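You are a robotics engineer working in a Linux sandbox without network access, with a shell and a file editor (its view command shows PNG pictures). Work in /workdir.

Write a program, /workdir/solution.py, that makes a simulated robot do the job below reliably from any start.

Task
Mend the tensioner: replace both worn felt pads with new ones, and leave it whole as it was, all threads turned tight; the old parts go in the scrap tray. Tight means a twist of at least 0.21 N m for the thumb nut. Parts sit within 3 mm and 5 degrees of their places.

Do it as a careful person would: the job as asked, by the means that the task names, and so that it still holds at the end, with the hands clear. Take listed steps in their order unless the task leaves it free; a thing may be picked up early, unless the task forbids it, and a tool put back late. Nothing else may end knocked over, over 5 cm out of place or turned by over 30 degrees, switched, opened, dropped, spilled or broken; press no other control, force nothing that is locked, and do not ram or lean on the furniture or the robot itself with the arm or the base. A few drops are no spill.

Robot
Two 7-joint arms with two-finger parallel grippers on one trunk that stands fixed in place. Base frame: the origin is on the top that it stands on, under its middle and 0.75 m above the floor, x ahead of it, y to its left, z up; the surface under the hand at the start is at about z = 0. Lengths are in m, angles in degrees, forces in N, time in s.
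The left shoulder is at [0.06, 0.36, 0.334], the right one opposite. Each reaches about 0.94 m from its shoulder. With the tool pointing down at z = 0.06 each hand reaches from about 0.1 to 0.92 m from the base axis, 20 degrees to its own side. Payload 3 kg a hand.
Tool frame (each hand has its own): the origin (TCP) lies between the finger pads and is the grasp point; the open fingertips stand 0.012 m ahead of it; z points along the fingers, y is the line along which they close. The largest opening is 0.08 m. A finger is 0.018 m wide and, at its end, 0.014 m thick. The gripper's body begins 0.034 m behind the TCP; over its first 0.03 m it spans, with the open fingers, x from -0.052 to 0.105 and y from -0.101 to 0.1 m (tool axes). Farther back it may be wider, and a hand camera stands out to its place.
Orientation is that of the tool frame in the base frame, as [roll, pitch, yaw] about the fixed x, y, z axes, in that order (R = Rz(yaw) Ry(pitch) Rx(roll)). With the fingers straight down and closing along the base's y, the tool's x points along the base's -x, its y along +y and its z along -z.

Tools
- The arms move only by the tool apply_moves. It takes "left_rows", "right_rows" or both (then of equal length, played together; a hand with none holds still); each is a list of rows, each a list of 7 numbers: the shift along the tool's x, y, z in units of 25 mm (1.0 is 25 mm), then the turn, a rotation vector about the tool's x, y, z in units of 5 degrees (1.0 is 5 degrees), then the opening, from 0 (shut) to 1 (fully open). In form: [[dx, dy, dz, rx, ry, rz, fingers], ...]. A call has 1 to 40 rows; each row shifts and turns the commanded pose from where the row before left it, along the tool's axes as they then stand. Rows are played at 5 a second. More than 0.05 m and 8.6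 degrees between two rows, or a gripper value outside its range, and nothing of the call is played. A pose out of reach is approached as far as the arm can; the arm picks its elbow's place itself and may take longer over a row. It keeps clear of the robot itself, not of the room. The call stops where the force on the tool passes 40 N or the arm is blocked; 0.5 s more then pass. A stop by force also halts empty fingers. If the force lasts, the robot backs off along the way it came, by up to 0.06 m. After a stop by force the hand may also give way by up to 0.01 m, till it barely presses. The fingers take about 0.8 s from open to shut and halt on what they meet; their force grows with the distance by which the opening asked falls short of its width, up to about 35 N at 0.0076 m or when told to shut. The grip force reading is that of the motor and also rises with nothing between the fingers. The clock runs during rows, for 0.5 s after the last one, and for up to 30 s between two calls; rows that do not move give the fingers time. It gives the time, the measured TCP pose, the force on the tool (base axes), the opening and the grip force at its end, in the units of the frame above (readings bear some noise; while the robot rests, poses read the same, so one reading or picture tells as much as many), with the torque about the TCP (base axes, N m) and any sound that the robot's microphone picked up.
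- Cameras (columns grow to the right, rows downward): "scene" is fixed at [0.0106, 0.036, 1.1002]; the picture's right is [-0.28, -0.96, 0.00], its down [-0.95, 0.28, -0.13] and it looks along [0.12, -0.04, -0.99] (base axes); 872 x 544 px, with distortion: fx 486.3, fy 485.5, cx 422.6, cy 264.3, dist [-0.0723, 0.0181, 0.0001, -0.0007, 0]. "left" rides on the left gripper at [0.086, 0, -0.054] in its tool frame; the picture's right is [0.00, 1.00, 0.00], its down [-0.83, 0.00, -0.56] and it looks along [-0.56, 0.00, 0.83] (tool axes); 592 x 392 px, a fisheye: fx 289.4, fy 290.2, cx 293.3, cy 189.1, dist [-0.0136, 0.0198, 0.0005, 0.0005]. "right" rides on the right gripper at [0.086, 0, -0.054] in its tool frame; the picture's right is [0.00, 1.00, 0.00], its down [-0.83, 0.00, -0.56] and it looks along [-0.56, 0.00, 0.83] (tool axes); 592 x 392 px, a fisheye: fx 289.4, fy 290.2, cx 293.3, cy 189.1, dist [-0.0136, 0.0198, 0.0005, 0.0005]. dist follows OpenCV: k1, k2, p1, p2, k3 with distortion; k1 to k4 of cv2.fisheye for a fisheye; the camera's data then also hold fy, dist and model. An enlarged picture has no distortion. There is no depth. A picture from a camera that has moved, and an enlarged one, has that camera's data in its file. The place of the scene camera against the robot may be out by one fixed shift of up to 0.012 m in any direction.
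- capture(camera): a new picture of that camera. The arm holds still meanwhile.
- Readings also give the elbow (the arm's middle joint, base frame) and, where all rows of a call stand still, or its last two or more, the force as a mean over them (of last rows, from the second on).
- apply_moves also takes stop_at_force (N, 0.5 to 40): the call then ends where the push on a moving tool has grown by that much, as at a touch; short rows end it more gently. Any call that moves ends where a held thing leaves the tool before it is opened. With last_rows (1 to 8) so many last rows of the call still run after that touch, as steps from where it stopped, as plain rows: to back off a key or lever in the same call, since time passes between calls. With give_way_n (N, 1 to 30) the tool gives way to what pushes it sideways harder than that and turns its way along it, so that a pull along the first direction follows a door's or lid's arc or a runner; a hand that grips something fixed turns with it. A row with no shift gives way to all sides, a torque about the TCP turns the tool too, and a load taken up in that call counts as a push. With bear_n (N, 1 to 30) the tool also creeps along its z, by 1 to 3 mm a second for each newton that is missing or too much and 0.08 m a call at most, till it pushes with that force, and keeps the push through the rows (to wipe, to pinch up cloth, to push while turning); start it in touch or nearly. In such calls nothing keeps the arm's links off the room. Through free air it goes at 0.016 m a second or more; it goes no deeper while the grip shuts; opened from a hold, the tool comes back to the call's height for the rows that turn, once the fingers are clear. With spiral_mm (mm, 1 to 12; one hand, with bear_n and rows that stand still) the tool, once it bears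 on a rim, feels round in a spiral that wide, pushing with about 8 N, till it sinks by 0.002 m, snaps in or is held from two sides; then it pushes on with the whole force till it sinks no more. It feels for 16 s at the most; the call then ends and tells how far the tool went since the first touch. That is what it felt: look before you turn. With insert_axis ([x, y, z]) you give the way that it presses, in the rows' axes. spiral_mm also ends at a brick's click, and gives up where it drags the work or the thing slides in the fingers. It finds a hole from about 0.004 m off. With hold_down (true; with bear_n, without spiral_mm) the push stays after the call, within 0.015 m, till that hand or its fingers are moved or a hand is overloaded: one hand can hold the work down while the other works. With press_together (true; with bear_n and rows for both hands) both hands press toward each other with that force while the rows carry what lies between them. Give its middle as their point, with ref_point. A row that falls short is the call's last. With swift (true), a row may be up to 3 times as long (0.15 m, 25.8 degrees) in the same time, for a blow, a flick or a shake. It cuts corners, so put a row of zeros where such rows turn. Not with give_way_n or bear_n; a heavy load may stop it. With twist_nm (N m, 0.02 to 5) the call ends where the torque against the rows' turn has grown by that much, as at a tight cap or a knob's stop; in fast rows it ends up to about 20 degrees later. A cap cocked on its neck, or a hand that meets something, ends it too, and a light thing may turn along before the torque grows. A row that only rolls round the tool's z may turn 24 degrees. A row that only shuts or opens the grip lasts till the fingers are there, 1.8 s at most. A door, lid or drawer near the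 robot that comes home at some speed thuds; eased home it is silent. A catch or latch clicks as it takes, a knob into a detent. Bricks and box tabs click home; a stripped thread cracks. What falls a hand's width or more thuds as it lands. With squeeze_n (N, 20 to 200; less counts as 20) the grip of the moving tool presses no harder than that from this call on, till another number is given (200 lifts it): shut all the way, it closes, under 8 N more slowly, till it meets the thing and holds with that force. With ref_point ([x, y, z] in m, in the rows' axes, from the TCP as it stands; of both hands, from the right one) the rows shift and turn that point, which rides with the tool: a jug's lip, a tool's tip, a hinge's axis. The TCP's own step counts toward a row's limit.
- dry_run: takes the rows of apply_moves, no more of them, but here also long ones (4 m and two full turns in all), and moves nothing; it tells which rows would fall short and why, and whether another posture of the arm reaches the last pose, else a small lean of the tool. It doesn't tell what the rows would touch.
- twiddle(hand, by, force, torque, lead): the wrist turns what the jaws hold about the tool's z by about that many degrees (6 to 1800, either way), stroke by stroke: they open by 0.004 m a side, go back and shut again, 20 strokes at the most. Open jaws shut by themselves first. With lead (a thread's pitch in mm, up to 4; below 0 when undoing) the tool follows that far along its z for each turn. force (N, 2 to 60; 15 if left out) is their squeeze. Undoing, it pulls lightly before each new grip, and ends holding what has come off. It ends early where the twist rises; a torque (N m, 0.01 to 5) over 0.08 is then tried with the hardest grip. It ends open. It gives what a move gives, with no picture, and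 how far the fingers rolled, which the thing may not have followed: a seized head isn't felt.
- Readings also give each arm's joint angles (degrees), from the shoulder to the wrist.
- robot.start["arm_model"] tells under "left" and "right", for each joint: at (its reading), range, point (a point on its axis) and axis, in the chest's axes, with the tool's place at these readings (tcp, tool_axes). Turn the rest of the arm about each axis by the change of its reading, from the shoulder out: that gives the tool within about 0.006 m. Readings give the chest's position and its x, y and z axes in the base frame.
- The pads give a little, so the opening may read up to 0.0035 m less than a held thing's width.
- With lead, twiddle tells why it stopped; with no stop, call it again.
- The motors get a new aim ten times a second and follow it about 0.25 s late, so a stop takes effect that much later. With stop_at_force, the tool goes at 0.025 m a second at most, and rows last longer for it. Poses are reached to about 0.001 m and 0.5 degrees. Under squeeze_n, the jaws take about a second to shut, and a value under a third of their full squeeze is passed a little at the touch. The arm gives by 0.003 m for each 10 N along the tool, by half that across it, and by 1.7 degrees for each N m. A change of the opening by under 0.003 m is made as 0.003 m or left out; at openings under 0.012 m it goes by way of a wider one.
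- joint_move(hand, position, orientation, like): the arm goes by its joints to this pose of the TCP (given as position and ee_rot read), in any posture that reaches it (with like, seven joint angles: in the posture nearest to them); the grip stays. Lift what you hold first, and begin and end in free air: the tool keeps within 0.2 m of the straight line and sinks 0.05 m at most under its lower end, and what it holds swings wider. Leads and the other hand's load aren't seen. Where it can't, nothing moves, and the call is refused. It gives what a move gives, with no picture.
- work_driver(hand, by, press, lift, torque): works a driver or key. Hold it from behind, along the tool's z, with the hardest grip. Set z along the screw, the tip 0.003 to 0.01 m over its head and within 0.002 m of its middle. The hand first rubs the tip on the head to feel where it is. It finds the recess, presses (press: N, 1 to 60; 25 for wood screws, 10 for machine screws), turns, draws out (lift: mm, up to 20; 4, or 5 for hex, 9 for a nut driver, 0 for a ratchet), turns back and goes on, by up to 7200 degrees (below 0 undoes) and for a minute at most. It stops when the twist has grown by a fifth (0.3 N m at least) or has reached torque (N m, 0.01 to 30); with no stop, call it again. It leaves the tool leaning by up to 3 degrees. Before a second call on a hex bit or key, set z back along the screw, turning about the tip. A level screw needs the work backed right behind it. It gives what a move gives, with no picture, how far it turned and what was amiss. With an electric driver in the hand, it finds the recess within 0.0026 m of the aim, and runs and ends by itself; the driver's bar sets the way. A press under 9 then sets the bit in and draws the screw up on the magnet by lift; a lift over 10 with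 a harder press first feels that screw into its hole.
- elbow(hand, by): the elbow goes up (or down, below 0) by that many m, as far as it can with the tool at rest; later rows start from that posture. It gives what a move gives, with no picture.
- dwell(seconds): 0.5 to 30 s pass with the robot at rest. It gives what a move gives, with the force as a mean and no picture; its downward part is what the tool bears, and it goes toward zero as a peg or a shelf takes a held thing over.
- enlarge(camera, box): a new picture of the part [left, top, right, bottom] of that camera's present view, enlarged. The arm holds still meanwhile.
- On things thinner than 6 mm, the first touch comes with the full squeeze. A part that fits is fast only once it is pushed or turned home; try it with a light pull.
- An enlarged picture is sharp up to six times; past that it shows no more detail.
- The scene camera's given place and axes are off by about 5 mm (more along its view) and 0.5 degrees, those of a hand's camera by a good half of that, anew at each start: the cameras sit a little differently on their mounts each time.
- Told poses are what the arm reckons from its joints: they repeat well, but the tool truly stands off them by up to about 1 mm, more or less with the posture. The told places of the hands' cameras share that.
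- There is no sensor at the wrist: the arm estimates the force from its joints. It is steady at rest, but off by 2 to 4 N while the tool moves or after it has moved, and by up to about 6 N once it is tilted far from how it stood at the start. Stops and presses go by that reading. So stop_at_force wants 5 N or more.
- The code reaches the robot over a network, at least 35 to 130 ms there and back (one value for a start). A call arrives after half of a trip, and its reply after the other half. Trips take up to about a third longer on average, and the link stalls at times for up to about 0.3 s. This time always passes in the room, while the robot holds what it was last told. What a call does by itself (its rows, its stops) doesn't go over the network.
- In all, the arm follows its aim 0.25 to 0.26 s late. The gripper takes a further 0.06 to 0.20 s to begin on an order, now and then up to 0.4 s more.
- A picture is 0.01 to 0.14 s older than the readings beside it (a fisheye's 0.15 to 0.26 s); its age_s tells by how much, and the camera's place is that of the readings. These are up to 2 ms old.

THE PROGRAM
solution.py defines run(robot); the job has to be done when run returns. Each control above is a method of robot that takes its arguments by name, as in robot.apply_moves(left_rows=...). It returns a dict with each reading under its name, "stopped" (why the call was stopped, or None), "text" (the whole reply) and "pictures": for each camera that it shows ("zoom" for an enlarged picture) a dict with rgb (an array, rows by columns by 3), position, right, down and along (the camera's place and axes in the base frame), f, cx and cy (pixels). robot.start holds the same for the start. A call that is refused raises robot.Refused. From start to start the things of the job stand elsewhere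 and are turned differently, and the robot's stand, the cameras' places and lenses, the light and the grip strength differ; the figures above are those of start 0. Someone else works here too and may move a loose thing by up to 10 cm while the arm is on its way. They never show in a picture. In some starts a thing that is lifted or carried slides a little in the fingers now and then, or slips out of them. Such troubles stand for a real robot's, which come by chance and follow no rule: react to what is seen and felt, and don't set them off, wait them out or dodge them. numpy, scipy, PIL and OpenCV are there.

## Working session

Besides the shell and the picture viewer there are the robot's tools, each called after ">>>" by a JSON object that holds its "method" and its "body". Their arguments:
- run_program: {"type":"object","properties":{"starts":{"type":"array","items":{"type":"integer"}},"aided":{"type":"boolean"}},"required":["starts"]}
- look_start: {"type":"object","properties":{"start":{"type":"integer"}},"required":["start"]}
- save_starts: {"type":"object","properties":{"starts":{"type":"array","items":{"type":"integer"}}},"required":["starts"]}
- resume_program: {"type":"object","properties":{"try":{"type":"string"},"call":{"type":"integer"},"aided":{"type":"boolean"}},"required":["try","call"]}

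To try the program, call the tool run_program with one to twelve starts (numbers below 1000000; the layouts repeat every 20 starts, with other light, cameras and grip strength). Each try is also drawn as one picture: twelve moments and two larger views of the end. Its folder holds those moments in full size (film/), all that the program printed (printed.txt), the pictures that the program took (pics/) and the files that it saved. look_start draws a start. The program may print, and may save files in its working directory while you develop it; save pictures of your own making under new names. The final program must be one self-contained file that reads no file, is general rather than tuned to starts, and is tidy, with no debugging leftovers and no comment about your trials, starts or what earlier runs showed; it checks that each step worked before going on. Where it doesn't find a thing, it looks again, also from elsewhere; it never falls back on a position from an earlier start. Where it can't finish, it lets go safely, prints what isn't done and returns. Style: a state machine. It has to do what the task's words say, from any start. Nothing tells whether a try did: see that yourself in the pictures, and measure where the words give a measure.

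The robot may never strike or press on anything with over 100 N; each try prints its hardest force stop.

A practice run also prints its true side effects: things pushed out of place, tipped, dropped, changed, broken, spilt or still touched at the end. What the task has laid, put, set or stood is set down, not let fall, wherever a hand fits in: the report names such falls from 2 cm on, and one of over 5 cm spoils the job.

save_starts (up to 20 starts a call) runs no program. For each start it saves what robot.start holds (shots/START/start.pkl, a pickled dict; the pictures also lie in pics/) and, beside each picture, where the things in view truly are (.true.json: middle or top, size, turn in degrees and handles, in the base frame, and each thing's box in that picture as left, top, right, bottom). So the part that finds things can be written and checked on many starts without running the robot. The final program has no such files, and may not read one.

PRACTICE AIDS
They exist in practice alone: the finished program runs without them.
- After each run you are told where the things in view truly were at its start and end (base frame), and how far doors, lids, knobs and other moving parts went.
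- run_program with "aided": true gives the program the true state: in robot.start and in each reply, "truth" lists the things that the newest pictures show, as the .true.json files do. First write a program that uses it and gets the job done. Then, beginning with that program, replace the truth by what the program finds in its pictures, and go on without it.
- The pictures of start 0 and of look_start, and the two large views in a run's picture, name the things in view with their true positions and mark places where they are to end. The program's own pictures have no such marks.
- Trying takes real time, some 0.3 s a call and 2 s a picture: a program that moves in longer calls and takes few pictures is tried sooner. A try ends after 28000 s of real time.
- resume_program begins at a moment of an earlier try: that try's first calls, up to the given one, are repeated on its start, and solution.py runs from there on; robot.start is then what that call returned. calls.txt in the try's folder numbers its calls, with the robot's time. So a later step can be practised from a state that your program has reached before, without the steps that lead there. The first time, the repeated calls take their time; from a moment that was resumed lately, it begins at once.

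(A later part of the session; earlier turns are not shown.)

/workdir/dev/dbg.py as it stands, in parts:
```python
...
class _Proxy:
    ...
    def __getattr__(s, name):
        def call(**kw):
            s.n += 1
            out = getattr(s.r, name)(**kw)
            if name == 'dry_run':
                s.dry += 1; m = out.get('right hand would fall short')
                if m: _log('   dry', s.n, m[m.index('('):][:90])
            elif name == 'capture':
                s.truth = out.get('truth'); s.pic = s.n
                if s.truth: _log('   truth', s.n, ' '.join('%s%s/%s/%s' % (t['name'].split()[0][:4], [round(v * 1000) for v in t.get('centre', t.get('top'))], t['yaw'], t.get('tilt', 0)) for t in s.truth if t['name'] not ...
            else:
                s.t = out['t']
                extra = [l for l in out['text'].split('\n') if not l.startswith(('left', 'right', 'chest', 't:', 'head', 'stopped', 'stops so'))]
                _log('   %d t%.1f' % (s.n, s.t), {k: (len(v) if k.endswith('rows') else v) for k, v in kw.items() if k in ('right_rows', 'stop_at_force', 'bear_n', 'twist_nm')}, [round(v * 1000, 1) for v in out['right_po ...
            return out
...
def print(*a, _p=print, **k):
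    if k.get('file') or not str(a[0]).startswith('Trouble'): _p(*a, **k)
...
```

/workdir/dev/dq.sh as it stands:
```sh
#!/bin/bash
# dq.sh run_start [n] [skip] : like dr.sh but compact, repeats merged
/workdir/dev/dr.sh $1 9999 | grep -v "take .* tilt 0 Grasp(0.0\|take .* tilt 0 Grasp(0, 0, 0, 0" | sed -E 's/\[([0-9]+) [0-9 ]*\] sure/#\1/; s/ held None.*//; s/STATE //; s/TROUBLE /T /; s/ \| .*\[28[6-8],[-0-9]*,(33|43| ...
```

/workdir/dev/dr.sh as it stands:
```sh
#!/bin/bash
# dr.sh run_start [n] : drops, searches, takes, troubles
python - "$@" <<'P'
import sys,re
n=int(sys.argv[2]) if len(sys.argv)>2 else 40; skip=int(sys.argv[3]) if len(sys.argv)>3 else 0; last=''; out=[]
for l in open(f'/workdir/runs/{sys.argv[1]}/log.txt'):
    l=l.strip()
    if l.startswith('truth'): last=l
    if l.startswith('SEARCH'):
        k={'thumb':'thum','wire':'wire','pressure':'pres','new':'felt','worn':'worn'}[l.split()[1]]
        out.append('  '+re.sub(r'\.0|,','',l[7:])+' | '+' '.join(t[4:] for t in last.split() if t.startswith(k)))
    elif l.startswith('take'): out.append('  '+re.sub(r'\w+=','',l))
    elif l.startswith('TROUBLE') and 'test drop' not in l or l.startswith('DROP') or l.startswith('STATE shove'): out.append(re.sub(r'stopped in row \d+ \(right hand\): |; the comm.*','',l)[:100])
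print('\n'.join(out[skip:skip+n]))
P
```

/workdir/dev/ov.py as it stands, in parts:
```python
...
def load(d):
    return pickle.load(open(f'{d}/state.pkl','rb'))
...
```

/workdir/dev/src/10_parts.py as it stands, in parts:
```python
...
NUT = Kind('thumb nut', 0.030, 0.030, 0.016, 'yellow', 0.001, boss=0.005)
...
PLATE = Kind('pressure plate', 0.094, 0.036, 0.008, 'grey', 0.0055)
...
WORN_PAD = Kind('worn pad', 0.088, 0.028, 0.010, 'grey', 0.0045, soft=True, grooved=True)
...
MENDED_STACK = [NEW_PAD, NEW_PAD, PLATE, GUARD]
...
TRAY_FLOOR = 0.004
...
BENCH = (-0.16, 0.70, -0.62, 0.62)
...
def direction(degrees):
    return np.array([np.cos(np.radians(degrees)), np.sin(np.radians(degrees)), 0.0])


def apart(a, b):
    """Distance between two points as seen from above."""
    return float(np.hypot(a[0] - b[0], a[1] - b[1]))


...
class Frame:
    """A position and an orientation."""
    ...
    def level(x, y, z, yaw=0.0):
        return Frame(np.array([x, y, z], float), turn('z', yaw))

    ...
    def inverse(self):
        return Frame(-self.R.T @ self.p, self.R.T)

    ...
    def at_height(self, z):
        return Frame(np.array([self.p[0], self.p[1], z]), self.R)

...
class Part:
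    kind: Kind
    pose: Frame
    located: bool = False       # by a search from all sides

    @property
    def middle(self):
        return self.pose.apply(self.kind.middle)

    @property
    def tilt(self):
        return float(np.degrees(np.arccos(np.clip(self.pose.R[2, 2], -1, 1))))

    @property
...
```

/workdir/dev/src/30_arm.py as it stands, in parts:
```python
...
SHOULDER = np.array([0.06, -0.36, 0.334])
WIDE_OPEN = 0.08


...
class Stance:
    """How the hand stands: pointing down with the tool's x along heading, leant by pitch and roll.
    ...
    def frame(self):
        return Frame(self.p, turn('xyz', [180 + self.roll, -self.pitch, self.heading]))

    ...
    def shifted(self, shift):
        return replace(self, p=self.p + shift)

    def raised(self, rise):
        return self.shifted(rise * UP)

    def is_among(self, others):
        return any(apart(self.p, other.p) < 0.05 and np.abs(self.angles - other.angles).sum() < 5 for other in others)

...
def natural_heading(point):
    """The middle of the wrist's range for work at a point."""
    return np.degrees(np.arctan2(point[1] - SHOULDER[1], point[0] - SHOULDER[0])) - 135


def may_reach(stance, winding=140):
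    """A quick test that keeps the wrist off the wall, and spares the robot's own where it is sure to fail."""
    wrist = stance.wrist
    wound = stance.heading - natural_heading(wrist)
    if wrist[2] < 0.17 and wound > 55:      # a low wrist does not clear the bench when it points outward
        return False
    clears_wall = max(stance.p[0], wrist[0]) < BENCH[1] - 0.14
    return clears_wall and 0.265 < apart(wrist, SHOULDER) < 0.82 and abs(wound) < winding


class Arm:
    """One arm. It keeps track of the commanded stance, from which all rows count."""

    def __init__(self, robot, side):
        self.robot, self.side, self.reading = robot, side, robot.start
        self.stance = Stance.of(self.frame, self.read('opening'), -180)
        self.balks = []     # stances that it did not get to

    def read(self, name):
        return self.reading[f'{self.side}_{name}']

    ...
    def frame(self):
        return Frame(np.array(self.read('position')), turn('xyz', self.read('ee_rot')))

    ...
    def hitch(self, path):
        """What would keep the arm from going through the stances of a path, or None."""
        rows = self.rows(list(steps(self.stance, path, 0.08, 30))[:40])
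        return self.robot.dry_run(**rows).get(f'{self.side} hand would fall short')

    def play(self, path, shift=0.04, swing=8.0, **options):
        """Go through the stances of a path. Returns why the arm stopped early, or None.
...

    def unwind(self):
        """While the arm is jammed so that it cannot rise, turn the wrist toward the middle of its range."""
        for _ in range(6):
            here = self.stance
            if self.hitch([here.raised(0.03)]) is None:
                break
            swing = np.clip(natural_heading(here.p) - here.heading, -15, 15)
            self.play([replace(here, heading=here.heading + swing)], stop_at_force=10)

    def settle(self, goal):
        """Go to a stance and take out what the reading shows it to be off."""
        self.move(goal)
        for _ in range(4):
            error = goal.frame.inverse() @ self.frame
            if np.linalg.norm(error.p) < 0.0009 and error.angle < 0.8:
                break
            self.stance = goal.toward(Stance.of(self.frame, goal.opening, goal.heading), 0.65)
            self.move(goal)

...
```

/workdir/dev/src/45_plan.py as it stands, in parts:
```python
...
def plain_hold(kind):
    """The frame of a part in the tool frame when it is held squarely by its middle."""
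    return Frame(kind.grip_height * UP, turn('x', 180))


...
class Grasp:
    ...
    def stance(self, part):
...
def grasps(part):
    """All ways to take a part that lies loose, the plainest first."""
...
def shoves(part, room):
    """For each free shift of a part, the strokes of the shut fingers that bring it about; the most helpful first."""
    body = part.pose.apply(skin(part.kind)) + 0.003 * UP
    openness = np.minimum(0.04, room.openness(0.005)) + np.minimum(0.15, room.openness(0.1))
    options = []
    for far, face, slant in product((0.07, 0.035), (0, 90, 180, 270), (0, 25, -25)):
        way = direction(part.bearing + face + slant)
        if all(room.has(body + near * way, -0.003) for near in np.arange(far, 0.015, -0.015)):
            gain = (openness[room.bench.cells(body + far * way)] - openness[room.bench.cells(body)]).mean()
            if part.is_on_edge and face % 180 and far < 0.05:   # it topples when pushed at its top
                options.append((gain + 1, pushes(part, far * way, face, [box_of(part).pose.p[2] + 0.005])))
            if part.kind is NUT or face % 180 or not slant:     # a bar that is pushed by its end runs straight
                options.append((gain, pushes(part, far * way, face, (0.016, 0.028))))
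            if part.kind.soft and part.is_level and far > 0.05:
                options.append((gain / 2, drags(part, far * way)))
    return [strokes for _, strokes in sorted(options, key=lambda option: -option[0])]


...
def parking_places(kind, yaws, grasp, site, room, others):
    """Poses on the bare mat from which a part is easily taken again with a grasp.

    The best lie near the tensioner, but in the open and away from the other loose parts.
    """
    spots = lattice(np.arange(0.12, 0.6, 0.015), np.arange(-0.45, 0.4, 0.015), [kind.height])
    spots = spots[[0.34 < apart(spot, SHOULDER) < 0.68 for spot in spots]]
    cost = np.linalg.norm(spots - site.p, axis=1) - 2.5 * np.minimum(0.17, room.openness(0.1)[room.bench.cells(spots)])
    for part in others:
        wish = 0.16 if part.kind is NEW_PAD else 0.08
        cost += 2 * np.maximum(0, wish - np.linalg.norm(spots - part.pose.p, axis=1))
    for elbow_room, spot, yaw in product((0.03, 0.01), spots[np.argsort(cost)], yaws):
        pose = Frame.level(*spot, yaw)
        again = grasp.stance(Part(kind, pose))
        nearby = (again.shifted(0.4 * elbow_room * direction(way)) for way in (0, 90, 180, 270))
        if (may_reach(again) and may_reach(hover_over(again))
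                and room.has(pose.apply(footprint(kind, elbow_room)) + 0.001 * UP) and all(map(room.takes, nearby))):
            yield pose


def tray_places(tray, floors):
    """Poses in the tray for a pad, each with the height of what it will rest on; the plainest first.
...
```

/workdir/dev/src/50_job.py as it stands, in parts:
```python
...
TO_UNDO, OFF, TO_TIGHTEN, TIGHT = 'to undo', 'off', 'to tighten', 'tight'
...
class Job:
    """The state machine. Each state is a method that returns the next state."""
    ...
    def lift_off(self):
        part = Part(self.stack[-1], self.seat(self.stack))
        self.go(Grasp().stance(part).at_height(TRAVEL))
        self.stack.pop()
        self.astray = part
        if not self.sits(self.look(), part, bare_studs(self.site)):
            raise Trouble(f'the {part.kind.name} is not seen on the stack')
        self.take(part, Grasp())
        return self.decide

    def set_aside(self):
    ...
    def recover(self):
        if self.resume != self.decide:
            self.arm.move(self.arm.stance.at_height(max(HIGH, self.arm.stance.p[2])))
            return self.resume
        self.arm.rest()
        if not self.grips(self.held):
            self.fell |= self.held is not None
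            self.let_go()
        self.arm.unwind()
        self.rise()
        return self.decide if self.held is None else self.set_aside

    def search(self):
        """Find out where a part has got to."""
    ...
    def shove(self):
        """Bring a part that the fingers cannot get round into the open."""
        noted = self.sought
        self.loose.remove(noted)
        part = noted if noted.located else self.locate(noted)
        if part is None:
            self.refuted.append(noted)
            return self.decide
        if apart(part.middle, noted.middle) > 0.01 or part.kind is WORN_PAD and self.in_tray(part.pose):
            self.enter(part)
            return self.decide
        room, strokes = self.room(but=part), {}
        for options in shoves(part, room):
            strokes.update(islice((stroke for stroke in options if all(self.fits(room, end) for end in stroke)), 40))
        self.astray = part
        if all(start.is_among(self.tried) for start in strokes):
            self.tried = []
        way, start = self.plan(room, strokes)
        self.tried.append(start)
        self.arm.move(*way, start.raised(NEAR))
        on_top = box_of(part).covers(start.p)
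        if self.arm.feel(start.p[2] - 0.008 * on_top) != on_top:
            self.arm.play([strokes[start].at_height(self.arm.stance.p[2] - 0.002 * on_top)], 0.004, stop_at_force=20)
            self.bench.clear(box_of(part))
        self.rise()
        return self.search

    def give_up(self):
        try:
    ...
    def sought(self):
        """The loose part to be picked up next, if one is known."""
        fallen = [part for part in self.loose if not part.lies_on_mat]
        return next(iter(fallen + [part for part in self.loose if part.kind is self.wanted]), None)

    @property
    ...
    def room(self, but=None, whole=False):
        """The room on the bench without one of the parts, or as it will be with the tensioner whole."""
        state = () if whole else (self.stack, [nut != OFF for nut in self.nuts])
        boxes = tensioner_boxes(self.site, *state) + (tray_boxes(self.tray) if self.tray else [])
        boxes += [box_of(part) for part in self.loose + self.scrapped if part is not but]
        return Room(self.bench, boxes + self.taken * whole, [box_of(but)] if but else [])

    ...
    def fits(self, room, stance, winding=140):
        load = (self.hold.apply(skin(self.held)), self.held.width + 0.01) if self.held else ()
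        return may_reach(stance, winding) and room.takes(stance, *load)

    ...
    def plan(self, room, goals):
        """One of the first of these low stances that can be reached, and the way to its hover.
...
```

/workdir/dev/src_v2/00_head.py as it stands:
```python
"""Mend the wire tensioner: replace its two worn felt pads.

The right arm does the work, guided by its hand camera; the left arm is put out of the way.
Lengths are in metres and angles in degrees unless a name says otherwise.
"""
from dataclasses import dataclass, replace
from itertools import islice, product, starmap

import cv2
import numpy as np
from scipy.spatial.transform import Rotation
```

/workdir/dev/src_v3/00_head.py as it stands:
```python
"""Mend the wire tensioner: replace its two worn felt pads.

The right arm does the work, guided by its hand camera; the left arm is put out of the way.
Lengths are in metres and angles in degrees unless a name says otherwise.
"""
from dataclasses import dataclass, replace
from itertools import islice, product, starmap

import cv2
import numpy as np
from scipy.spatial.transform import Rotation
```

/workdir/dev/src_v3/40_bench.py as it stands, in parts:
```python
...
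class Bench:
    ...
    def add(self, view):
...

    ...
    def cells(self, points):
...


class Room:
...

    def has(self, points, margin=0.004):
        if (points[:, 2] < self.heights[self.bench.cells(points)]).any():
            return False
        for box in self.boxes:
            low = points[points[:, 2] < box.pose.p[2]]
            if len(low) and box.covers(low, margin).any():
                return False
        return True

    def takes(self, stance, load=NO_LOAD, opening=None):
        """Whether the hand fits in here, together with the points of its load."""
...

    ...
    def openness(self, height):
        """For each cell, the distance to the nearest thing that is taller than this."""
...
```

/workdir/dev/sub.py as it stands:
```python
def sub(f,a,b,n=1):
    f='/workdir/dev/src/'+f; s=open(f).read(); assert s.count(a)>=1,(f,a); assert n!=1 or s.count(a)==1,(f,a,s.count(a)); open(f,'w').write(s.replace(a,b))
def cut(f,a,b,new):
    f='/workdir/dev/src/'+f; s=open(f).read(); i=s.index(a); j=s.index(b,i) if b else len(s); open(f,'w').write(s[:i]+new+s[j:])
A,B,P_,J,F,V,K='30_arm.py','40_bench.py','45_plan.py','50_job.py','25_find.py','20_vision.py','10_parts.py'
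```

```bash
cd /workdir/dev/src; python - <<'P'
exec(open('../sub.py').read()); L='27_locate.py'
cut(A,"def may_reach","class Arm",'''def may_reach(stance, winding=140):
    """A quick test that keeps the wrist off the wall and the elbow from folding up, where the arm would jam."""
    wrist = stance.wrist
    wound = stance.heading - natural_heading(wrist)
    if wrist[2] < 0.17 and wound > 55:      # a low wrist does not clear the bench when it points outward
        return False
    x, y, z = (wrist - SHOULDER) @ stance.frame.R
    span = np.hypot(np.hypot(x, y) - WRIST_OFFSET, z)
    return max(stance.p[0], wrist[0]) < BENCH[1] - 0.14 and 0.215 < span < 0.73 and abs(wound) < winding


''')
sub(A,"WIDE_OPEN = 0.08\n","WRIST_OFFSET = 0.088    # from the tool's axis to the end of the forearm\nWIDE_OPEN = 0.08\n")
cut(A,"    def unwind(self):","    def settle",'''    def ease(self):
        """While the arm is jammed against itself so that it cannot rise, take out the hand's lean and winding."""
        for _ in range(8):
            here = self.stance
            if self.hitch([here.raised(0.03)]) is None:
                break
            natural = np.array([natural_heading(here.p), 0, 0])
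            angles = here.angles + np.clip(natural - here.angles, [-15, -6, -6], [15, 6, 6])
            outward = 0.015 * direction(natural[0] + 135)
            options = Stance(here.p, here.heading, *angles[1:], here.opening), replace(here, heading=angles[0])
            for option in (*options, here.shifted(outward)):
                if not option.is_alike(here) and self.hitch([option]) is None:
                    self.play([option], stop_at_force=10)
                    break

''')
P
cat ../t_tray.py; cd ..; ./build.sh; python t_tray.py
```

```text
exec(open('/workdir/dev/ov.py').read().split("if __name__")[0])
for r in sys.argv[1:]:
    d='/workdir/runs/'+r; S=load(d); out=[]; done=set(); last=None
    for s in S['seen']:
        if s['kind']=='scrap tray' and s['n'] not in done and s['truth'] and len(done)<9:
            done.add(s['n']); t=[t for t in s['truth'] if t['name']=='scrap tray' and 'centre' in t]
            if not t: continue
            v=view(d,s['n'],S); p=find_tray(v,last); last=p or last
            out.append('%d:'%s['n']+('-' if p is None else '%.1f/%.0f/%.2f'%(apart(p.p,t[0]['centre'])*1000,wrap(p.yaw-t[0]['yaw'],0,180),support(v,TRAY,p))))
    print(r[-3:],' '.join(out))
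2057 /workdir/solution.py
```

```bash
cd /workdir/dev/src; python - <<'P'
exec(open('../sub.py').read()); L='27_locate.py'
cut(A,"    def ease(self):","    def settle",'''    def ease(self):
        """While the arm is jammed against itself so that it cannot rise, level the hand, unwind it and reach out."""
        for attempt in range(18):
            here, natural = self.stance, natural_heading(self.stance.p)
            if self.hitch([here.raised(0.03)]) is None:
                break
            option = (replace(here, pitch=0.6 * here.pitch, roll=0.6 * here.roll),
                      replace(here, heading=here.heading + np.clip(natural - here.heading, -15, 15)),
                      here.shifted(0.01 * direction(natural + 135)))[attempt % 3]
            if self.hitch([option]) is None:
                self.play([option], stop_at_force=10)

''')
sub(A,"0.215 < span < 0.73","0.215 < span < 0.725")
sub(J,"self.arm.unwind()","self.arm.ease()")
P
cat > ../t_tp.py <<'E'
exec(open('/workdir/dev/ov.py').read().split("if __name__")[0]); exec(open('/workdir/dev/src/50_job.py').read())
import json,time
class R:
    start={f'{s}_{k}':v for s in('left','right') for k,v in dict(position=[.3,0,.3],ee_rot=[180,0,-90],opening=.03).items()}
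T=set()
for f in glob.glob('/workdir/shots/*/pics/*scene*.true.json'):
    J=json.load(open(f)); J=J if isinstance(J,list) else J['things']
    for t in J:
        if t['name']=='wire guard': T.add(tuple(t['centre'][:2]))
for x,y in sorted(T):
    j=Job(R); j.bench.heights[:]=0; j.site=Frame.level(x,y,.064,-90); j.tray=Frame.level(x+.02,y-.29,.028,-90); j.stack=[WORN_PAD]; j.nuts=[OFF,OFF]
    j.held,j.hold=WORN_PAD,plain_hold(WORN_PAD); j.arm.hitch=lambda p:None; out=[]
    for k in range(2):
        j.arm.stance=Stance(j.site.at_height(.12).p,-90,opening=.026); t=time.time()
        floors=[TRAY_FLOOR+l*.01 for l in range(k+1)]
        try: way,g=j.plan(j.room(),starmap(j.stance_on,tray_places(j.tray,floors)))
        except Trouble: out.append('NONE'); break
        pose=g.frame@j.hold; j.scrap.append(j.tray.inverse()@Frame.level(*pose.p[:2],.014,pose.yaw))
        out.append('%s h%.0f p%.0f r%.0f n%d z%.0f %.1fs'%(((pose.p-j.tray.p)[:2]*1000).round(),g.heading,g.pitch,g.roll,len(way),max(s.p[2] for s in way)*1000,time.time()-t)+' low%.0f'%(pose.p[2]*1000))
    print((x,y),'r%.3f'%apart(j.tray.p,SHOULDER),' | '.join(out))
E
python ../t_tp.py
```

```text
(0.237, 0.08) r0.248 [ 0. 23.] h-180 p-0 r14 n1 z120 0.1s low20 | [  0. -23.] h-180 p20 r0 n1 z120 0.7s low28
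(0.237, 0.13) r0.281 [12. 23.] h0 p-0 r0 n3 z120 0.1s low14 | [  0. -23.] h-180 p20 r0 n1 z120 0.8s low28
(0.287, -0.02) r0.252 [12. 12.] h-90 p-0 r-8 n1 z120 0.2s low17 | [12. 23.] h-180 p20 r0 n1 z120 0.8s low28
(0.287, 0.03) r0.266 [12. 23.] h-180 p-0 r8 n1 z120 0.1s low17 | [ 12. -23.] h-0 p-10 r8 n3 z120 0.5s low23
(0.287, 0.08) r0.289 [12. 23.] h-0 p-0 r0 n3 z120 0.1s low14 | [  0. -23.] h0 p-10 r8 n1 z120 0.4s low23
(0.287, 0.18) r0.351 [ 0. 23.] h0 p-0 r0 n3 z120 0.0s low14 | [23.  0.] h-90 p-10 r0 n3 z120 0.2s low21
```

```bash
cd /workdir/dev; cat > t_g.py <<'E'
exec(open('/workdir/dev/ov.py').read().split("if __name__")[0]); exec(open('/workdir/dev/src/50_job.py').read())
import time
class R:
    start={f'{s}_{k}':v for s in('left','right') for k,v in dict(position=[.3,0,.3],ee_rot=[180,0,-90],opening=.03).items()}
d='/workdir/runs/042_start510'; S=load(d); j=Job(R); j.bench.heights=S['heights']; j.site=Frame.level(.287,-.02,.064,-90); j.tray=Frame.level(.307,-.31,.028,-90)
j.stack=MENDED_STACK[:2]; j.nuts=[OFF,OFF]
for nuts in ([Part(NUT,Frame.level(.193,-.044,.016))],[]):
  part=Part(PLATE,Frame.level(.223,-.019,.008,-96)); j.loose=[part]+nuts; room=j.room(but=part)
  print([g for g in grasps(part) if g.stance(part).opening<.08 and room.takes(g.stance(part),opening=.036) and j.fits(room,g.stance(part))][:2])
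  for o in shoves(part,room):
    o=list(o); L=[s for s in o if all(j.fits(room,e) for e in s)]
    print(len(o),len(L),(o[0][1].p-o[0][0].p).round(3), sum(j.fits(room,s) for s,e in o), sum(j.fits(room,e) for s,e in o), sorted({(round(s.pitch),round(s.heading)) for s,_ in L[:40]})[:6])
E
python t_g.py
```

```text
[]
[]
24 2 [-0.008 -0.078  0.   ] 3 3 [(-20, -186), (0, -186)]
72 0 [-0.038  0.019  0.   ] 0 8 []
72 0 [-0.041 -0.011  0.   ] 0 10 []
24 1 [-0.004 -0.043  0.   ] 3 2 [(-20, -186)]
72 0 [-0.043  0.004  0.   ] 0 11 []
24 3 [0.008 0.078 0.   ] 7 3 [(-20, -186), (-20, -141), (0, -186)]
24 3 [0.004 0.043 0.   ] 7 4 [(-20, -186), (-20, -141), (0, -186)]
72 0 [-0.068  0.037  0.   ] 0 18 []
72 0 [-0.074 -0.022  0.   ] 0 24 []
72 0 [-0.078  0.008  0.   ] 0 21 []
```

```bash
cd /workdir/dev/src; python - <<'P'
exec(open('../sub.py').read()); L='27_locate.py'
sub(P_,'''    options = []
    for far, face, slant in''','''    fixed, options = room.without_loose(), []
    for far, face, slant in''')
sub(P_,"if all(room.has(body + near * way, -0.003) for near","if all(fixed.has(body + near * way, -0.003) for near")
sub(B,'''    def has(self, points''','''    def without_loose(self):
        room = copy(self)
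        room.boxes = [box for box in self.boxes if not box.loose]
        return room

    def has(self, points''')
sub('00_head.py',"from dataclasses","from copy import copy\nfrom dataclasses")
sub(P_,'''    cost = np.linalg.norm(spots - site.p, axis=1) - 2.5 * np.minimum(0.17, room.openness(0.1)[room.bench.cells(spots)])
''','''    cost = np.linalg.norm(spots - site.p, axis=1)
    for height, wish, weight in ((0.1, 0.17, 2.5), (0.005, 0.08, 1.5)):
        cost -= weight * np.minimum(wish, room.openness(height)[room.bench.cells(spots)])
''')
sub(K,"    located: bool = False       # by a search from all sides\n","    located: bool = False       # by a search from all sides\n    hinders: bool = False       # the hand from getting at another\n")
sub(J,'''        fallen = [part for part in self.loose if not part.lies_on_mat]
        return next(iter(fallen + [part for part in self.loose if part.kind is self.wanted]), None)
''','''        due = (part for part in self.loose if part.hinders or not part.lies_on_mat or part.kind is self.wanted)
        return min(due, key=lambda part: (not part.hinders, part.lies_on_mat), default=None)
''')
sub(J,'''        self.astray = part
        if all(start.is_among(self.tried) for start in strokes):
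            self.tried = []
        way, start = self.plan(room, strokes)
        self.tried.append(start)
''','''        try:
            way, start = self.plan(room, strokes)
        except Trouble:
            for neighbour in self.loose:
                neighbour.hinders = apart(neighbour.middle, part.middle) < 0.1
            self.loose.insert(0, part)
            self.tried = []
            raise
        self.astray = part
        self.tried.append(start)
''')
sub('../dbg.py',"'op', out['right_opening'], out['right_finger_force'],","'op', out['right_opening'], out['right_finger_force'], 'J', [round(a) for a in out['right_joint angles']],")
P
cd ..; ./build.sh; python t_g.py | head -8
```

```text
2068 /workdir/solution.py
[]
24 3 [0.008 0.078 0.   ] 7 3 [(-20, -186), (-20, -141), (0, -186)]
24 2 [-0.008 -0.078  0.   ] 3 3 [(-20, -186), (0, -186)]
24 2 [0.004 0.043 0.   ] 7 2 [(-20, -186), (0, -186)]
24 1 [-0.004 -0.043  0.   ] 3 2 [(-20, -186)]
72 0 [-0.038  0.019  0.   ] 0 7 []
72 0 [-0.043  0.004  0.   ] 0 6 []
72 0 [-0.041 -0.011  0.   ] 0 6 []
```

>>> {"method": "run_program", "body": {"starts": [600,601,602,603,604,605,606,607,608,609], "aided": true}}

```text
start 600: the program ran to its end; ended at 1130 s after 913 calls; force stops 0; side effects: none; picture: runs/044_start600/film.png
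truly, at the start (base frame, m): felt pad middle [0.059, 0.227, 0.005], turned -160.0 degrees; felt pad middle [0.285, 0.264, 0.005], turned -146.0 degrees; pressure plate middle [0.287, 0.08, 0.052], turned -90.0 degrees; wire guard middle [0.287, 0.08, 0.06], turned -90.0 degrees; thumb nut middle [0.287, 0.112, 0.072], turned -90.0 degrees; thumb nut middle [0.287, 0.048, 0.072], turned -90.0 degrees; worn felt pad middle [0.287, 0.08, 0.033], turned -90.0 degrees; worn felt pad middle [0.287, 0.08, 0.043], turned -90.0 degrees; scrap tray top [0.307, -0.21, 0.004], turned -90.0 degrees; leaflet middle [0.542, 0.116, 0.133], turned -90.0 degrees; stock carton middle [0.647, -0.44, 0.05], turned -87.0 degrees
truly, at the end (base frame, m): felt pad middle [0.287, 0.08, 0.033], turned 90.0 degrees; pressure plate middle [0.287, 0.08, 0.052], turned -90.0 degrees; wire guard middle [0.287, 0.079, 0.06], turned -90.0 degrees; thumb nut middle [0.287, 0.048, 0.072], turned -107.0 degrees; thumb nut middle [0.287, 0.112, 0.072], turned -112.0 degrees; worn felt pad middle [0.303, -0.232, 0.009], turned 0.0 degrees; worn felt pad middle [0.319, -0.187, 0.009], turned 0.0 degrees; scrap tray top [0.307, -0.21, 0.004], turned -90.0 degrees; scrap tray middle [0.307, -0.21, 0.014], turned -90.0 degrees
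A thumb nut is tight, at 0.39 N m.
A thumb nut is tight, at 0.46 N m.
The tensioner is mended.

start 601: the program ran to its end; ended at 905 s after 563 calls; force stops 0; side effects: none; picture: runs/044_start601/film.png
truly, at the start (base frame, m): felt pad middle [0.374, 0.242, 0.005], turned 108.0 degrees; felt pad middle [0.207, 0.12, 0.005], turned -106.0 degrees; pressure plate middle [0.287, -0.02, 0.052], turned -90.0 degrees; wire guard middle [0.287, -0.02, 0.06], turned -90.0 degrees; thumb nut middle [0.287, 0.012, 0.072], turned -90.0 degrees; thumb nut middle [0.287, -0.052, 0.072], turned -90.0 degrees; worn felt pad middle [0.287, -0.02, 0.033], turned -90.0 degrees; worn felt pad middle [0.287, -0.02, 0.043], turned -90.0 degrees; scrap tray top [0.307, -0.31, 0.004], turned -90.0 degrees; leaflet middle [0.566, 0.032, 0.133], turned -87.0 degrees; stock carton middle [0.647, -0.54, 0.05], turned -87.0 degrees; scrap tray middle [0.307, -0.31, 0.014], turned -90.0 degrees
truly, at the end (base frame, m): felt pad middle [0.287, -0.02, 0.043], turned 90.0 degrees; felt pad middle [0.287, -0.02, 0.033], turned -90.0 degrees; wire guard middle [0.287, -0.02, 0.06], turned -90.0 degrees; thumb nut middle [0.287, -0.052, 0.072], turned -108.0 degrees; thumb nut middle [0.287, 0.012, 0.072], turned -114.0 degrees; worn felt pad middle [0.316, -0.334, 0.009], turned 179.0 degrees; worn felt pad middle [0.316, -0.285, 0.009], turned -179.0 degrees; scrap tray top [0.307, -0.31, 0.004], turned -90.0 degrees; scrap tray middle [0.307, -0.31, 0.014], turned -90.0 degrees; leaflet middle [0.566, 0.032, 0.133], turned -87.0 degrees
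A thumb nut is tight, at 0.44 N m.
A thumb nut is tight, at 0.50 N m.
The tensioner is mended.

start 602: the program ran to its end; ended at 885 s after 541 calls; force stops 0; side effects: none; picture: runs/044_start602/film.png
truly, at the start (base frame, m): felt pad middle [0.188, 0.248, 0.005], turned -31.0 degrees; felt pad middle [0.382, 0.24, 0.005], turned 130.0 degrees; pressure plate middle [0.287, 0.08, 0.052], turned -90.0 degrees; wire guard middle [0.287, 0.08, 0.06], turned -90.0 degrees; thumb nut middle [0.287, 0.112, 0.072], turned -90.0 degrees; thumb nut middle [0.287, 0.048, 0.072], turned -90.0 degrees; worn felt pad middle [0.287, 0.08, 0.033], turned -90.0 degrees; worn felt pad middle [0.287, 0.08, 0.043], turned -90.0 degrees; scrap tray top [0.307, -0.21, 0.004], turned -90.0 degrees; leaflet middle [0.54, 0.002, 0.133], turned -88.0 degrees; stock carton middle [0.647, -0.44, 0.05], turned -87.0 degrees
truly, at the end (base frame, m): felt pad middle [0.288, 0.08, 0.033], turned -90.0 degrees; felt pad middle [0.287, 0.08, 0.043], turned -90.0 degrees; pressure plate middle [0.287, 0.081, 0.052], turned -90.0 degrees; wire guard middle [0.287, 0.08, 0.06], turned -90.0 degrees; thumb nut middle [0.287, 0.048, 0.072], turned -107.0 degrees; thumb nut middle [0.287, 0.112, 0.072], turned 65.0 degrees; worn felt pad middle [0.307, -0.236, 0.009], turned -180.0 degrees; worn felt pad middle [0.32, -0.186, 0.009], turned 0.0 degrees; scrap tray top [0.307, -0.21, 0.004], turned -90.0 degrees; scrap tray middle [0.307, -0.21, 0.014], turned -90.0 degrees; leaflet middle [0.54, 0.002, 0.133], turned -88.0 degrees
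A thumb nut is tight, at 0.39 N m.
A thumb nut is tight, at 0.55 N m.
The tensioner is mended.

start 603: the program ran to its end; ended at 824 s after 508 calls; force stops 0; side effects: none; picture: runs/044_start603/film.png
truly, at the start (base frame, m): felt pad middle [0.119, 0.167, 0.005], turned -85.0 degrees; felt pad middle [0.403, 0.154, 0.005], turned -73.0 degrees; pressure plate middle [0.287, -0.02, 0.052], turned -90.0 degrees; wire guard middle [0.287, -0.02, 0.06], turned -90.0 degrees; thumb nut middle [0.287, 0.012, 0.072], turned -90.0 degrees; thumb nut middle [0.287, -0.052, 0.072], turned -90.0 degrees; worn felt pad middle [0.287, -0.02, 0.033], turned -90.0 degrees; worn felt pad middle [0.287, -0.02, 0.043], turned -90.0 degrees; scrap tray top [0.307, -0.31, 0.004], turned -90.0 degrees; leaflet middle [0.589, -0.108, 0.133], turned -80.0 degrees; scrap tray middle [0.307, -0.31, 0.014], turned -90.0 degrees; stock carton middle [0.647, -0.54, 0.05], turned -87.0 degrees
truly, at the end (base frame, m): felt pad middle [0.287, -0.021, 0.033], turned -90.0 degrees; wire guard middle [0.288, -0.02, 0.06], turned -90.0 degrees; thumb nut middle [0.287, -0.052, 0.072], turned -111.0 degrees; thumb nut middle [0.287, 0.012, 0.072], turned -117.0 degrees; worn felt pad middle [0.315, -0.335, 0.009], turned 179.0 degrees; worn felt pad middle [0.315, -0.287, 0.009], turned 180.0 degrees; scrap tray top [0.307, -0.31, 0.004], turned -90.0 degrees; leaflet middle [0.589, -0.108, 0.133], turned -80.0 degrees; scrap tray middle [0.307, -0.31, 0.014], turned -90.0 degrees
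A thumb nut is tight, at 0.53 N m.
A thumb nut is tight, at 0.58 N m.
The tensioner is mended.

start 604: the program ran to its end; ended at 879 s after 602 calls; force stops 0; side effects: none; picture: runs/044_start604/film.png
truly, at the start (base frame, m): felt pad middle [0.093, 0.159, 0.005], turned -30.0 degrees; felt pad middle [0.304, 0.292, 0.005], turned -30.0 degrees; pressure plate middle [0.237, 0.13, 0.052], turned -90.0 degrees; wire guard middle [0.237, 0.13, 0.06], turned -90.0 degrees; thumb nut middle [0.237, 0.162, 0.072], turned -90.0 degrees; thumb nut middle [0.237, 0.098, 0.072], turned -90.0 degrees; worn felt pad middle [0.237, 0.13, 0.033], turned -90.0 degrees; worn felt pad middle [0.237, 0.13, 0.043], turned -90.0 degrees; scrap tray top [0.257, -0.16, 0.004], turned -90.0 degrees; leaflet middle [0.533, 0.029, 0.133], turned -84.0 degrees; scrap tray middle [0.257, -0.16, 0.014], turned -90.0 degrees; stock carton middle [0.597, -0.39, 0.05], turned -87.0 degrees
truly, at the end (base frame, m): felt pad middle [0.237, 0.13, 0.033], turned -90.0 degrees; felt pad middle [0.238, 0.13, 0.043], turned -90.0 degrees; pressure plate middle [0.237, 0.13, 0.052], turned -90.0 degrees; wire guard middle [0.237, 0.131, 0.06], turned -90.0 degrees; thumb nut middle [0.237, 0.098, 0.072], turned -111.0 degrees; thumb nut middle [0.418, 0.077, 0.009], turned -94.0 degrees; worn felt pad middle [0.256, -0.186, 0.009], turned -180.0 degrees; worn felt pad middle [0.269, -0.136, 0.009], turned 0.0 degrees; scrap tray top [0.257, -0.16, 0.004], turned -90.0 degrees; leaflet middle [0.533, 0.029, 0.133], turned -84.0 degrees
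A thumb nut is tight, at 0.48 N m.
Not finished. On the studs: new pad, new pad, pressure plate, wire guard; thumb nuts: tight and off; worn pads in the tray: 2 of 2.

start 605: the program ran to its end; ended at 967 s after 632 calls; force stops 0; side effects: none; picture: runs/044_start605/film.png
truly, at the start (base frame, m): felt pad middle [0.12, 0.102, 0.005], turned 104.0 degrees; felt pad middle [0.292, 0.202, 0.005], turned 26.0 degrees; pressure plate middle [0.287, 0.03, 0.052], turned -90.0 degrees; wire guard middle [0.287, 0.03, 0.06], turned -90.0 degrees; thumb nut middle [0.287, 0.062, 0.072], turned -90.0 degrees; thumb nut middle [0.287, -0.002, 0.072], turned -90.0 degrees; worn felt pad middle [0.287, 0.03, 0.033], turned -90.0 degrees; worn felt pad middle [0.287, 0.03, 0.043], turned -90.0 degrees; scrap tray top [0.307, -0.26, 0.004], turned -90.0 degrees; leaflet middle [0.537, -0.101, 0.133], turned -103.0 degrees; stock carton middle [0.647, -0.49, 0.05], turned -87.0 degrees; scrap tray middle [0.307, -0.26, 0.014], turned -90.0 degrees
truly, at the end (base frame, m): felt pad middle [0.287, 0.03, 0.033], turned 90.0 degrees; felt pad middle [0.287, 0.03, 0.043], turned 90.0 degrees; wire guard middle [0.287, 0.03, 0.06], turned -90.0 degrees; thumb nut middle [0.287, -0.002, 0.072], turned -115.0 degrees; thumb nut middle [0.287, 0.062, 0.072], turned -105.0 degrees; worn felt pad middle [0.316, -0.282, 0.009], turned -179.0 degrees; worn felt pad middle [0.318, -0.238, 0.009], turned 180.0 degrees; scrap tray top [0.307, -0.26, 0.004], turned -90.0 degrees; leaflet middle [0.537, -0.101, 0.133], turned -103.0 degrees; scrap tray middle [0.307, -0.26, 0.014], turned -90.0 degrees
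A thumb nut is tight, at 0.49 N m.
A thumb nut is tight, at 0.55 N m.
The tensioner is mended.

start 606: the program ran to its end; ended at 847 s after 563 calls; force stops 0; side effects: none; picture: runs/044_start606/film.png
truly, at the start (base frame, m): felt pad middle [0.383, 0.369, 0.005], turned -66.0 degrees; felt pad middle [0.163, 0.22, 0.005], turned 10.0 degrees; pressure plate middle [0.287, 0.18, 0.052], turned -90.0 degrees; wire guard middle [0.287, 0.18, 0.06], turned -90.0 degrees; thumb nut middle [0.287, 0.212, 0.072], turned -90.0 degrees; thumb nut middle [0.287, 0.148, 0.072], turned -90.0 degrees; worn felt pad middle [0.287, 0.18, 0.033], turned -90.0 degrees; worn felt pad middle [0.287, 0.18, 0.043], turned -90.0 degrees; scrap tray top [0.307, -0.11, 0.004], turned -90.0 degrees; leaflet middle [0.56, 0.287, 0.133], turned -91.0 degrees; stock carton middle [0.647, -0.34, 0.05], turned -87.0 degrees
truly, at the end (base frame, m): felt pad middle [0.287, 0.18, 0.043], turned 90.0 degrees; felt pad middle [0.287, 0.18, 0.033], turned 90.0 degrees; pressure plate middle [0.287, 0.18, 0.052], turned -90.0 degrees; wire guard middle [0.288, 0.179, 0.06], turned -90.0 degrees; thumb nut middle [0.287, 0.148, 0.072], turned -110.0 degrees; thumb nut middle [0.287, 0.212, 0.072], turned -112.0 degrees; worn felt pad middle [0.307, -0.137, 0.009], turned -180.0 degrees; worn felt pad middle [0.307, -0.086, 0.009], turned 0.0 degrees; scrap tray top [0.307, -0.11, 0.004], turned -90.0 degrees; scrap tray middle [0.307, -0.11, 0.014], turned -90.0 degrees; stock carton middle [0.647, -0.34, 0.05], turned -87.0 degrees
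A thumb nut is tight, at 0.50 N m.
A thumb nut is tight, at 0.43 N m.
The tensioner is mended.

start 607: the program ran to its end; ended at 946 s after 615 calls; force stops 1, the hardest at 40 N; side effects: none; picture: runs/044_start607/film.png
truly, at the start (base frame, m): felt pad middle [0.122, 0.163, 0.005], turned 136.0 degrees; felt pad middle [0.304, 0.252, 0.005], turned -143.0 degrees; wire guard middle [0.237, 0.08, 0.06], turned -90.0 degrees; thumb nut middle [0.237, 0.112, 0.072], turned -90.0 degrees; thumb nut middle [0.237, 0.048, 0.072], turned -90.0 degrees; worn felt pad middle [0.237, 0.08, 0.033], turned -90.0 degrees; worn felt pad middle [0.237, 0.08, 0.043], turned -90.0 degrees; scrap tray top [0.257, -0.21, 0.004], turned -90.0 degrees; leaflet middle [0.499, 0.137, 0.133], turned -91.0 degrees; stock carton middle [0.597, -0.44, 0.05], turned -87.0 degrees
truly, at the end (base frame, m): felt pad middle [0.237, 0.08, 0.033], turned 90.0 degrees; felt pad middle [0.236, 0.08, 0.043], turned -90.0 degrees; wire guard middle [0.237, 0.081, 0.06], turned -90.0 degrees; thumb nut middle [0.237, 0.048, 0.072], turned -111.0 degrees; thumb nut middle [0.237, 0.112, 0.072], turned -112.0 degrees; worn felt pad middle [0.265, -0.233, 0.009], turned 0.0 degrees; worn felt pad middle [0.26, -0.19, 0.009], turned -180.0 degrees; scrap tray top [0.257, -0.21, 0.004], turned -90.0 degrees; scrap tray middle [0.257, -0.21, 0.014], turned -90.0 degrees
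A thumb nut is tight, at 0.53 N m.
A thumb nut is tight, at 0.46 N m.
The tensioner is mended.

start 608: the program ran to its end; ended at 904 s after 583 calls; force stops 0; side effects: none; picture: runs/044_start608/film.png
truly, at the start (base frame, m): felt pad middle [0.361, 0.269, 0.005], turned 63.0 degrees; felt pad middle [0.152, 0.062, 0.005], turned -168.0 degrees; wire guard middle [0.287, 0.08, 0.06], turned -90.0 degrees; thumb nut middle [0.287, 0.112, 0.072], turned -90.0 degrees; thumb nut middle [0.287, 0.048, 0.072], turned -90.0 degrees; worn felt pad middle [0.287, 0.08, 0.033], turned -90.0 degrees; worn felt pad middle [0.287, 0.08, 0.043], turned -90.0 degrees; scrap tray top [0.307, -0.21, 0.004], turned -90.0 degrees; leaflet middle [0.612, 0.174, 0.133], turned -85.0 degrees; scrap tray middle [0.307, -0.21, 0.014], turned -90.0 degrees
truly, at the end (base frame, m): felt pad middle [0.287, 0.079, 0.043], turned 90.0 degrees; felt pad middle [0.287, 0.079, 0.033], turned 90.0 degrees; wire guard middle [0.287, 0.08, 0.06], turned -90.0 degrees; thumb nut middle [0.287, 0.048, 0.072], turned -112.0 degrees; thumb nut middle [0.287, 0.112, 0.072], turned -112.0 degrees; worn felt pad middle [0.303, -0.233, 0.009], turned 0.0 degrees; worn felt pad middle [0.317, -0.189, 0.009], turned 0.0 degrees; scrap tray top [0.307, -0.21, 0.004], turned -90.0 degrees; scrap tray middle [0.307, -0.21, 0.014], turned -90.0 degrees
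A thumb nut is tight, at 0.53 N m.
A thumb nut is tight, at 0.47 N m.
The tensioner is mended.

start 609: the program ran to its end; ended at 816 s after 473 calls; force stops 0; side effects: none; picture: runs/044_start609/film.png
truly, at the start (base frame, m): felt pad middle [0.358, 0.208, 0.005], turned 172.0 degrees; felt pad middle [0.152, 0.034, 0.005], turned -11.0 degrees; pressure plate middle [0.287, 0.03, 0.052], turned -90.0 degrees; wire guard middle [0.287, 0.03, 0.06], turned -90.0 degrees; thumb nut middle [0.287, 0.062, 0.072], turned -90.0 degrees; thumb nut middle [0.287, -0.002, 0.072], turned -90.0 degrees; worn felt pad middle [0.287, 0.03, 0.033], turned -90.0 degrees; worn felt pad middle [0.287, 0.03, 0.043], turned -90.0 degrees; scrap tray top [0.307, -0.26, 0.004], turned -90.0 degrees; leaflet middle [0.588, -0.033, 0.133], turned -80.0 degrees; scrap tray middle [0.307, -0.26, 0.014], turned -90.0 degrees; stock carton middle [0.647, -0.49, 0.05], turned -87.0 degrees
truly, at the end (base frame, m): felt pad middle [0.287, 0.031, 0.043], turned -90.0 degrees; felt pad middle [0.287, 0.03, 0.033], turned -90.0 degrees; wire guard middle [0.287, 0.03, 0.06], turned -90.0 degrees; thumb nut middle [0.287, -0.002, 0.072], turned -110.0 degrees; thumb nut middle [0.287, 0.062, 0.072], turned -108.0 degrees; worn felt pad middle [0.316, -0.282, 0.009], turned 1.0 degrees; worn felt pad middle [0.318, -0.238, 0.009], turned -180.0 degrees; scrap tray top [0.307, -0.26, 0.004], turned -90.0 degrees; scrap tray middle [0.307, -0.26, 0.014], turned -90.0 degrees; leaflet middle [0.588, -0.033, 0.133], turned -80.0 degrees
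A thumb nut is tight, at 0.45 N m.
A thumb nut is tight, at 0.41 N m.
The tensioner is mended.
```

```bash
cd /workdir/dev; cat > sj.sh <<'E'
#!/bin/bash
for d in /workdir/runs/$1_*; do b=$(basename $d); echo "== $b j3: $(python - $d <<'P'
import sys,re
st=None;out=[];J=None
for l in open(sys.argv[1]+'/log.txt'):
    m=re.search(r'J \[(.*?)\]',l)
    if m: J=[int(a) for a in m.group(1).split(',')]
    if l.startswith('STATE decide') and J: out.append(J[2])
print(*out[::2])
P
)"; ./dq.sh $b ${2:-12}; done
E
chmod +x sj.sh; ./sj.sh 044 14
```

```text
== 044_start600 j3: 37 108 81 98 25 111 118 24 54 95 103 72 83 83 76 82 78
  new pad #211 0.77 [219 322 5] tilt 178 bearing -156 | [59,227,5]/-160.0/0 [219,323,5]/-155.0/0
   x2
  take new pad tilt 0 Grasp(0, -15, -10, 180, 0, 0.016)
shove call 397 t499
  new pad #401 0.73 [59 226 6] tilt 179 bearing -161
  new pad #461 0.71 [62 226 5] tilt 178 bearing 20
shove call 488 t569
  new pad #531 0.72 [62 225 6] tilt 3 bearing -161
T fetch 589 the fingers did not shut on the new pad
  new pad #598 0.73 [61 227 5] tilt 179 bearing 48
== 044_start601 j3: 30 73 126 134 60 68 130 109 128 121 134 135 61 86
  take new pad tilt 0 Grasp(-0.012, 0, 0, 0, 0, 0.016)
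T set_aside 281 the held thing left the tool
  new pad #290 0.66 [211 134 5] tilt 2 bearing 91
  take new pad tilt 0 Grasp(0, 0, 0, 180, 0, 0.016)
== 044_start602 j3: 39 52 94 55 87 45 81 125 155 126 50 49 47 41
T set_aside 59 the thumb nut has left the fingers
  thumb nut #68 0.59 [286 47 83] tilt 9 bearing -129 | [287,112,72]/-90.0/0 [286,47,82]/-82.0/14
  take new pad tilt 0 Grasp(0, 15, 10, 180, 0, 0.016)
== 044_start603 j3: 34 74 119 137 63 67 138 105 111 105 108 55 38
  take new pad tilt 0 Grasp(0, 0, 10, 0, 0, 0.016)
== 044_start604 j3: 32 130 129 127 44 50 56 45 65 33 65 41 38 38 38 38 38 38 38 38 38
T set_aside 61 the held thing left the tool
  thumb nut #70 0.31 [242 72 69] tilt 49 bearing 88 | [237,162,72]/-90.0/0 [418,77,9]/-94.0/12
  thumb nut #90 0.29 [230 194 29] tilt 100 bearing -92 | [237,162,72]/-90.0/0 [418,77,9]/-94.0/12
T search 106 the thumb nut is not near where it was
  thumb nut #454 0.32 [260 139 76] tilt 75 bearing 179 | [237,98,72]/-111.0/0 [418,77,9]/-94.0/12
  thumb nut #474 0.28 [234 134 79] tilt 140 bearing -1 | [237,98,72]/-111.0/0 [418,77,9]/-94.0/12
T search 490 the thumb nut is not near where it was
shove call 495 t793
  thumb nut #499 0.62 [417 77 10] tilt 14 bearing -177 | [237,98,72]/-111.0/0 [418,77,9]/-94.0/12
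T shove 515 there is no room for the hand
shove call 520 t821
T shove 520 there is no room for the hand
shove call 525 t824
T shove 525 there is no room for the hand
== 044_start605 j3: 40 66 118 117 112 114 32 15 12 -4 21 3 0 16 -11 13 8
T set_aside 60 the held thing left the tool
  thumb nut #69 0.55 [196 -44 8] tilt 12 bearing -128 | [287,62,72]/-90.0/0 [196,-45,8]/-108.0/0
  new pad #223 0.62 [108 165 6] tilt 174 bearing -76 | [108,165,5]/105.0/0 [292,202,5]/26.0/0
  take new pad tilt 6 Grasp(0, 0, 0, 0, 0.002, 0.016)
T fetch 355 the held thing left the tool
  wire guard #364 0.59 [407 225 6] tilt 1 bearing 90 | [407,225,4]/-90.0/0
  take wire guard tilt 0 Grasp(0, 0, 10, 180, 0, 0.016)
T set_aside 399 the held thing left the tool
  wire guard #408 0.59 [180 135 6] tilt 2 bearing -91 | [179,135,4]/-90.0/0
  take thumb nut tilt 0 Grasp(0, 0, 0, 75, 0, 0.016)
== 044_start606 j3: 36 56 51 39 64 92 135 136 131 138 135 135 137
  take new pad tilt 0 Grasp(-0.012, -15, 0, 0, 0, 0.016)
  take new pad tilt 0 Grasp(0, 45, 0, 180, 0, 0.016)
== 044_start607 j3: 36 74 52 48 116 24 51 41 27 38 43 49 57 54 30
  worn pad #203 0.64 [265 -232 10] tilt 1 bearing -0 | [265,-233,9]/0.0/0 [260,-190,9]/-180.0/0
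T fit_part 243 the held thing left the tool
   x2
  wire guard #397 0.68 [248 81 78] tilt 90 bearing -89 | [248,80,78]/-89.0/90
shove call 413 t604
  wire guard #423 0.64 [237 81 61] tilt 0 bearing 90 | [237,81,60]/-90.0/0
== 044_start608 j3: 31 78 141 107 129 48 40 30 9 30 30 32 2 47 47
T lift_off 120 the wire guard has left the fingers
  wire guard #129 0.69 [288 79 61] tilt 179 bearing 89
  take new pad tilt 0 Grasp(0, 0, 0, 180, 0, 0.016)
== 044_start609 j3: 43 123 133 140 64 58 107 125 122 124 113 50
  take new pad tilt 0 Grasp(0, 0, 0, 180, 0, 0.016)
```

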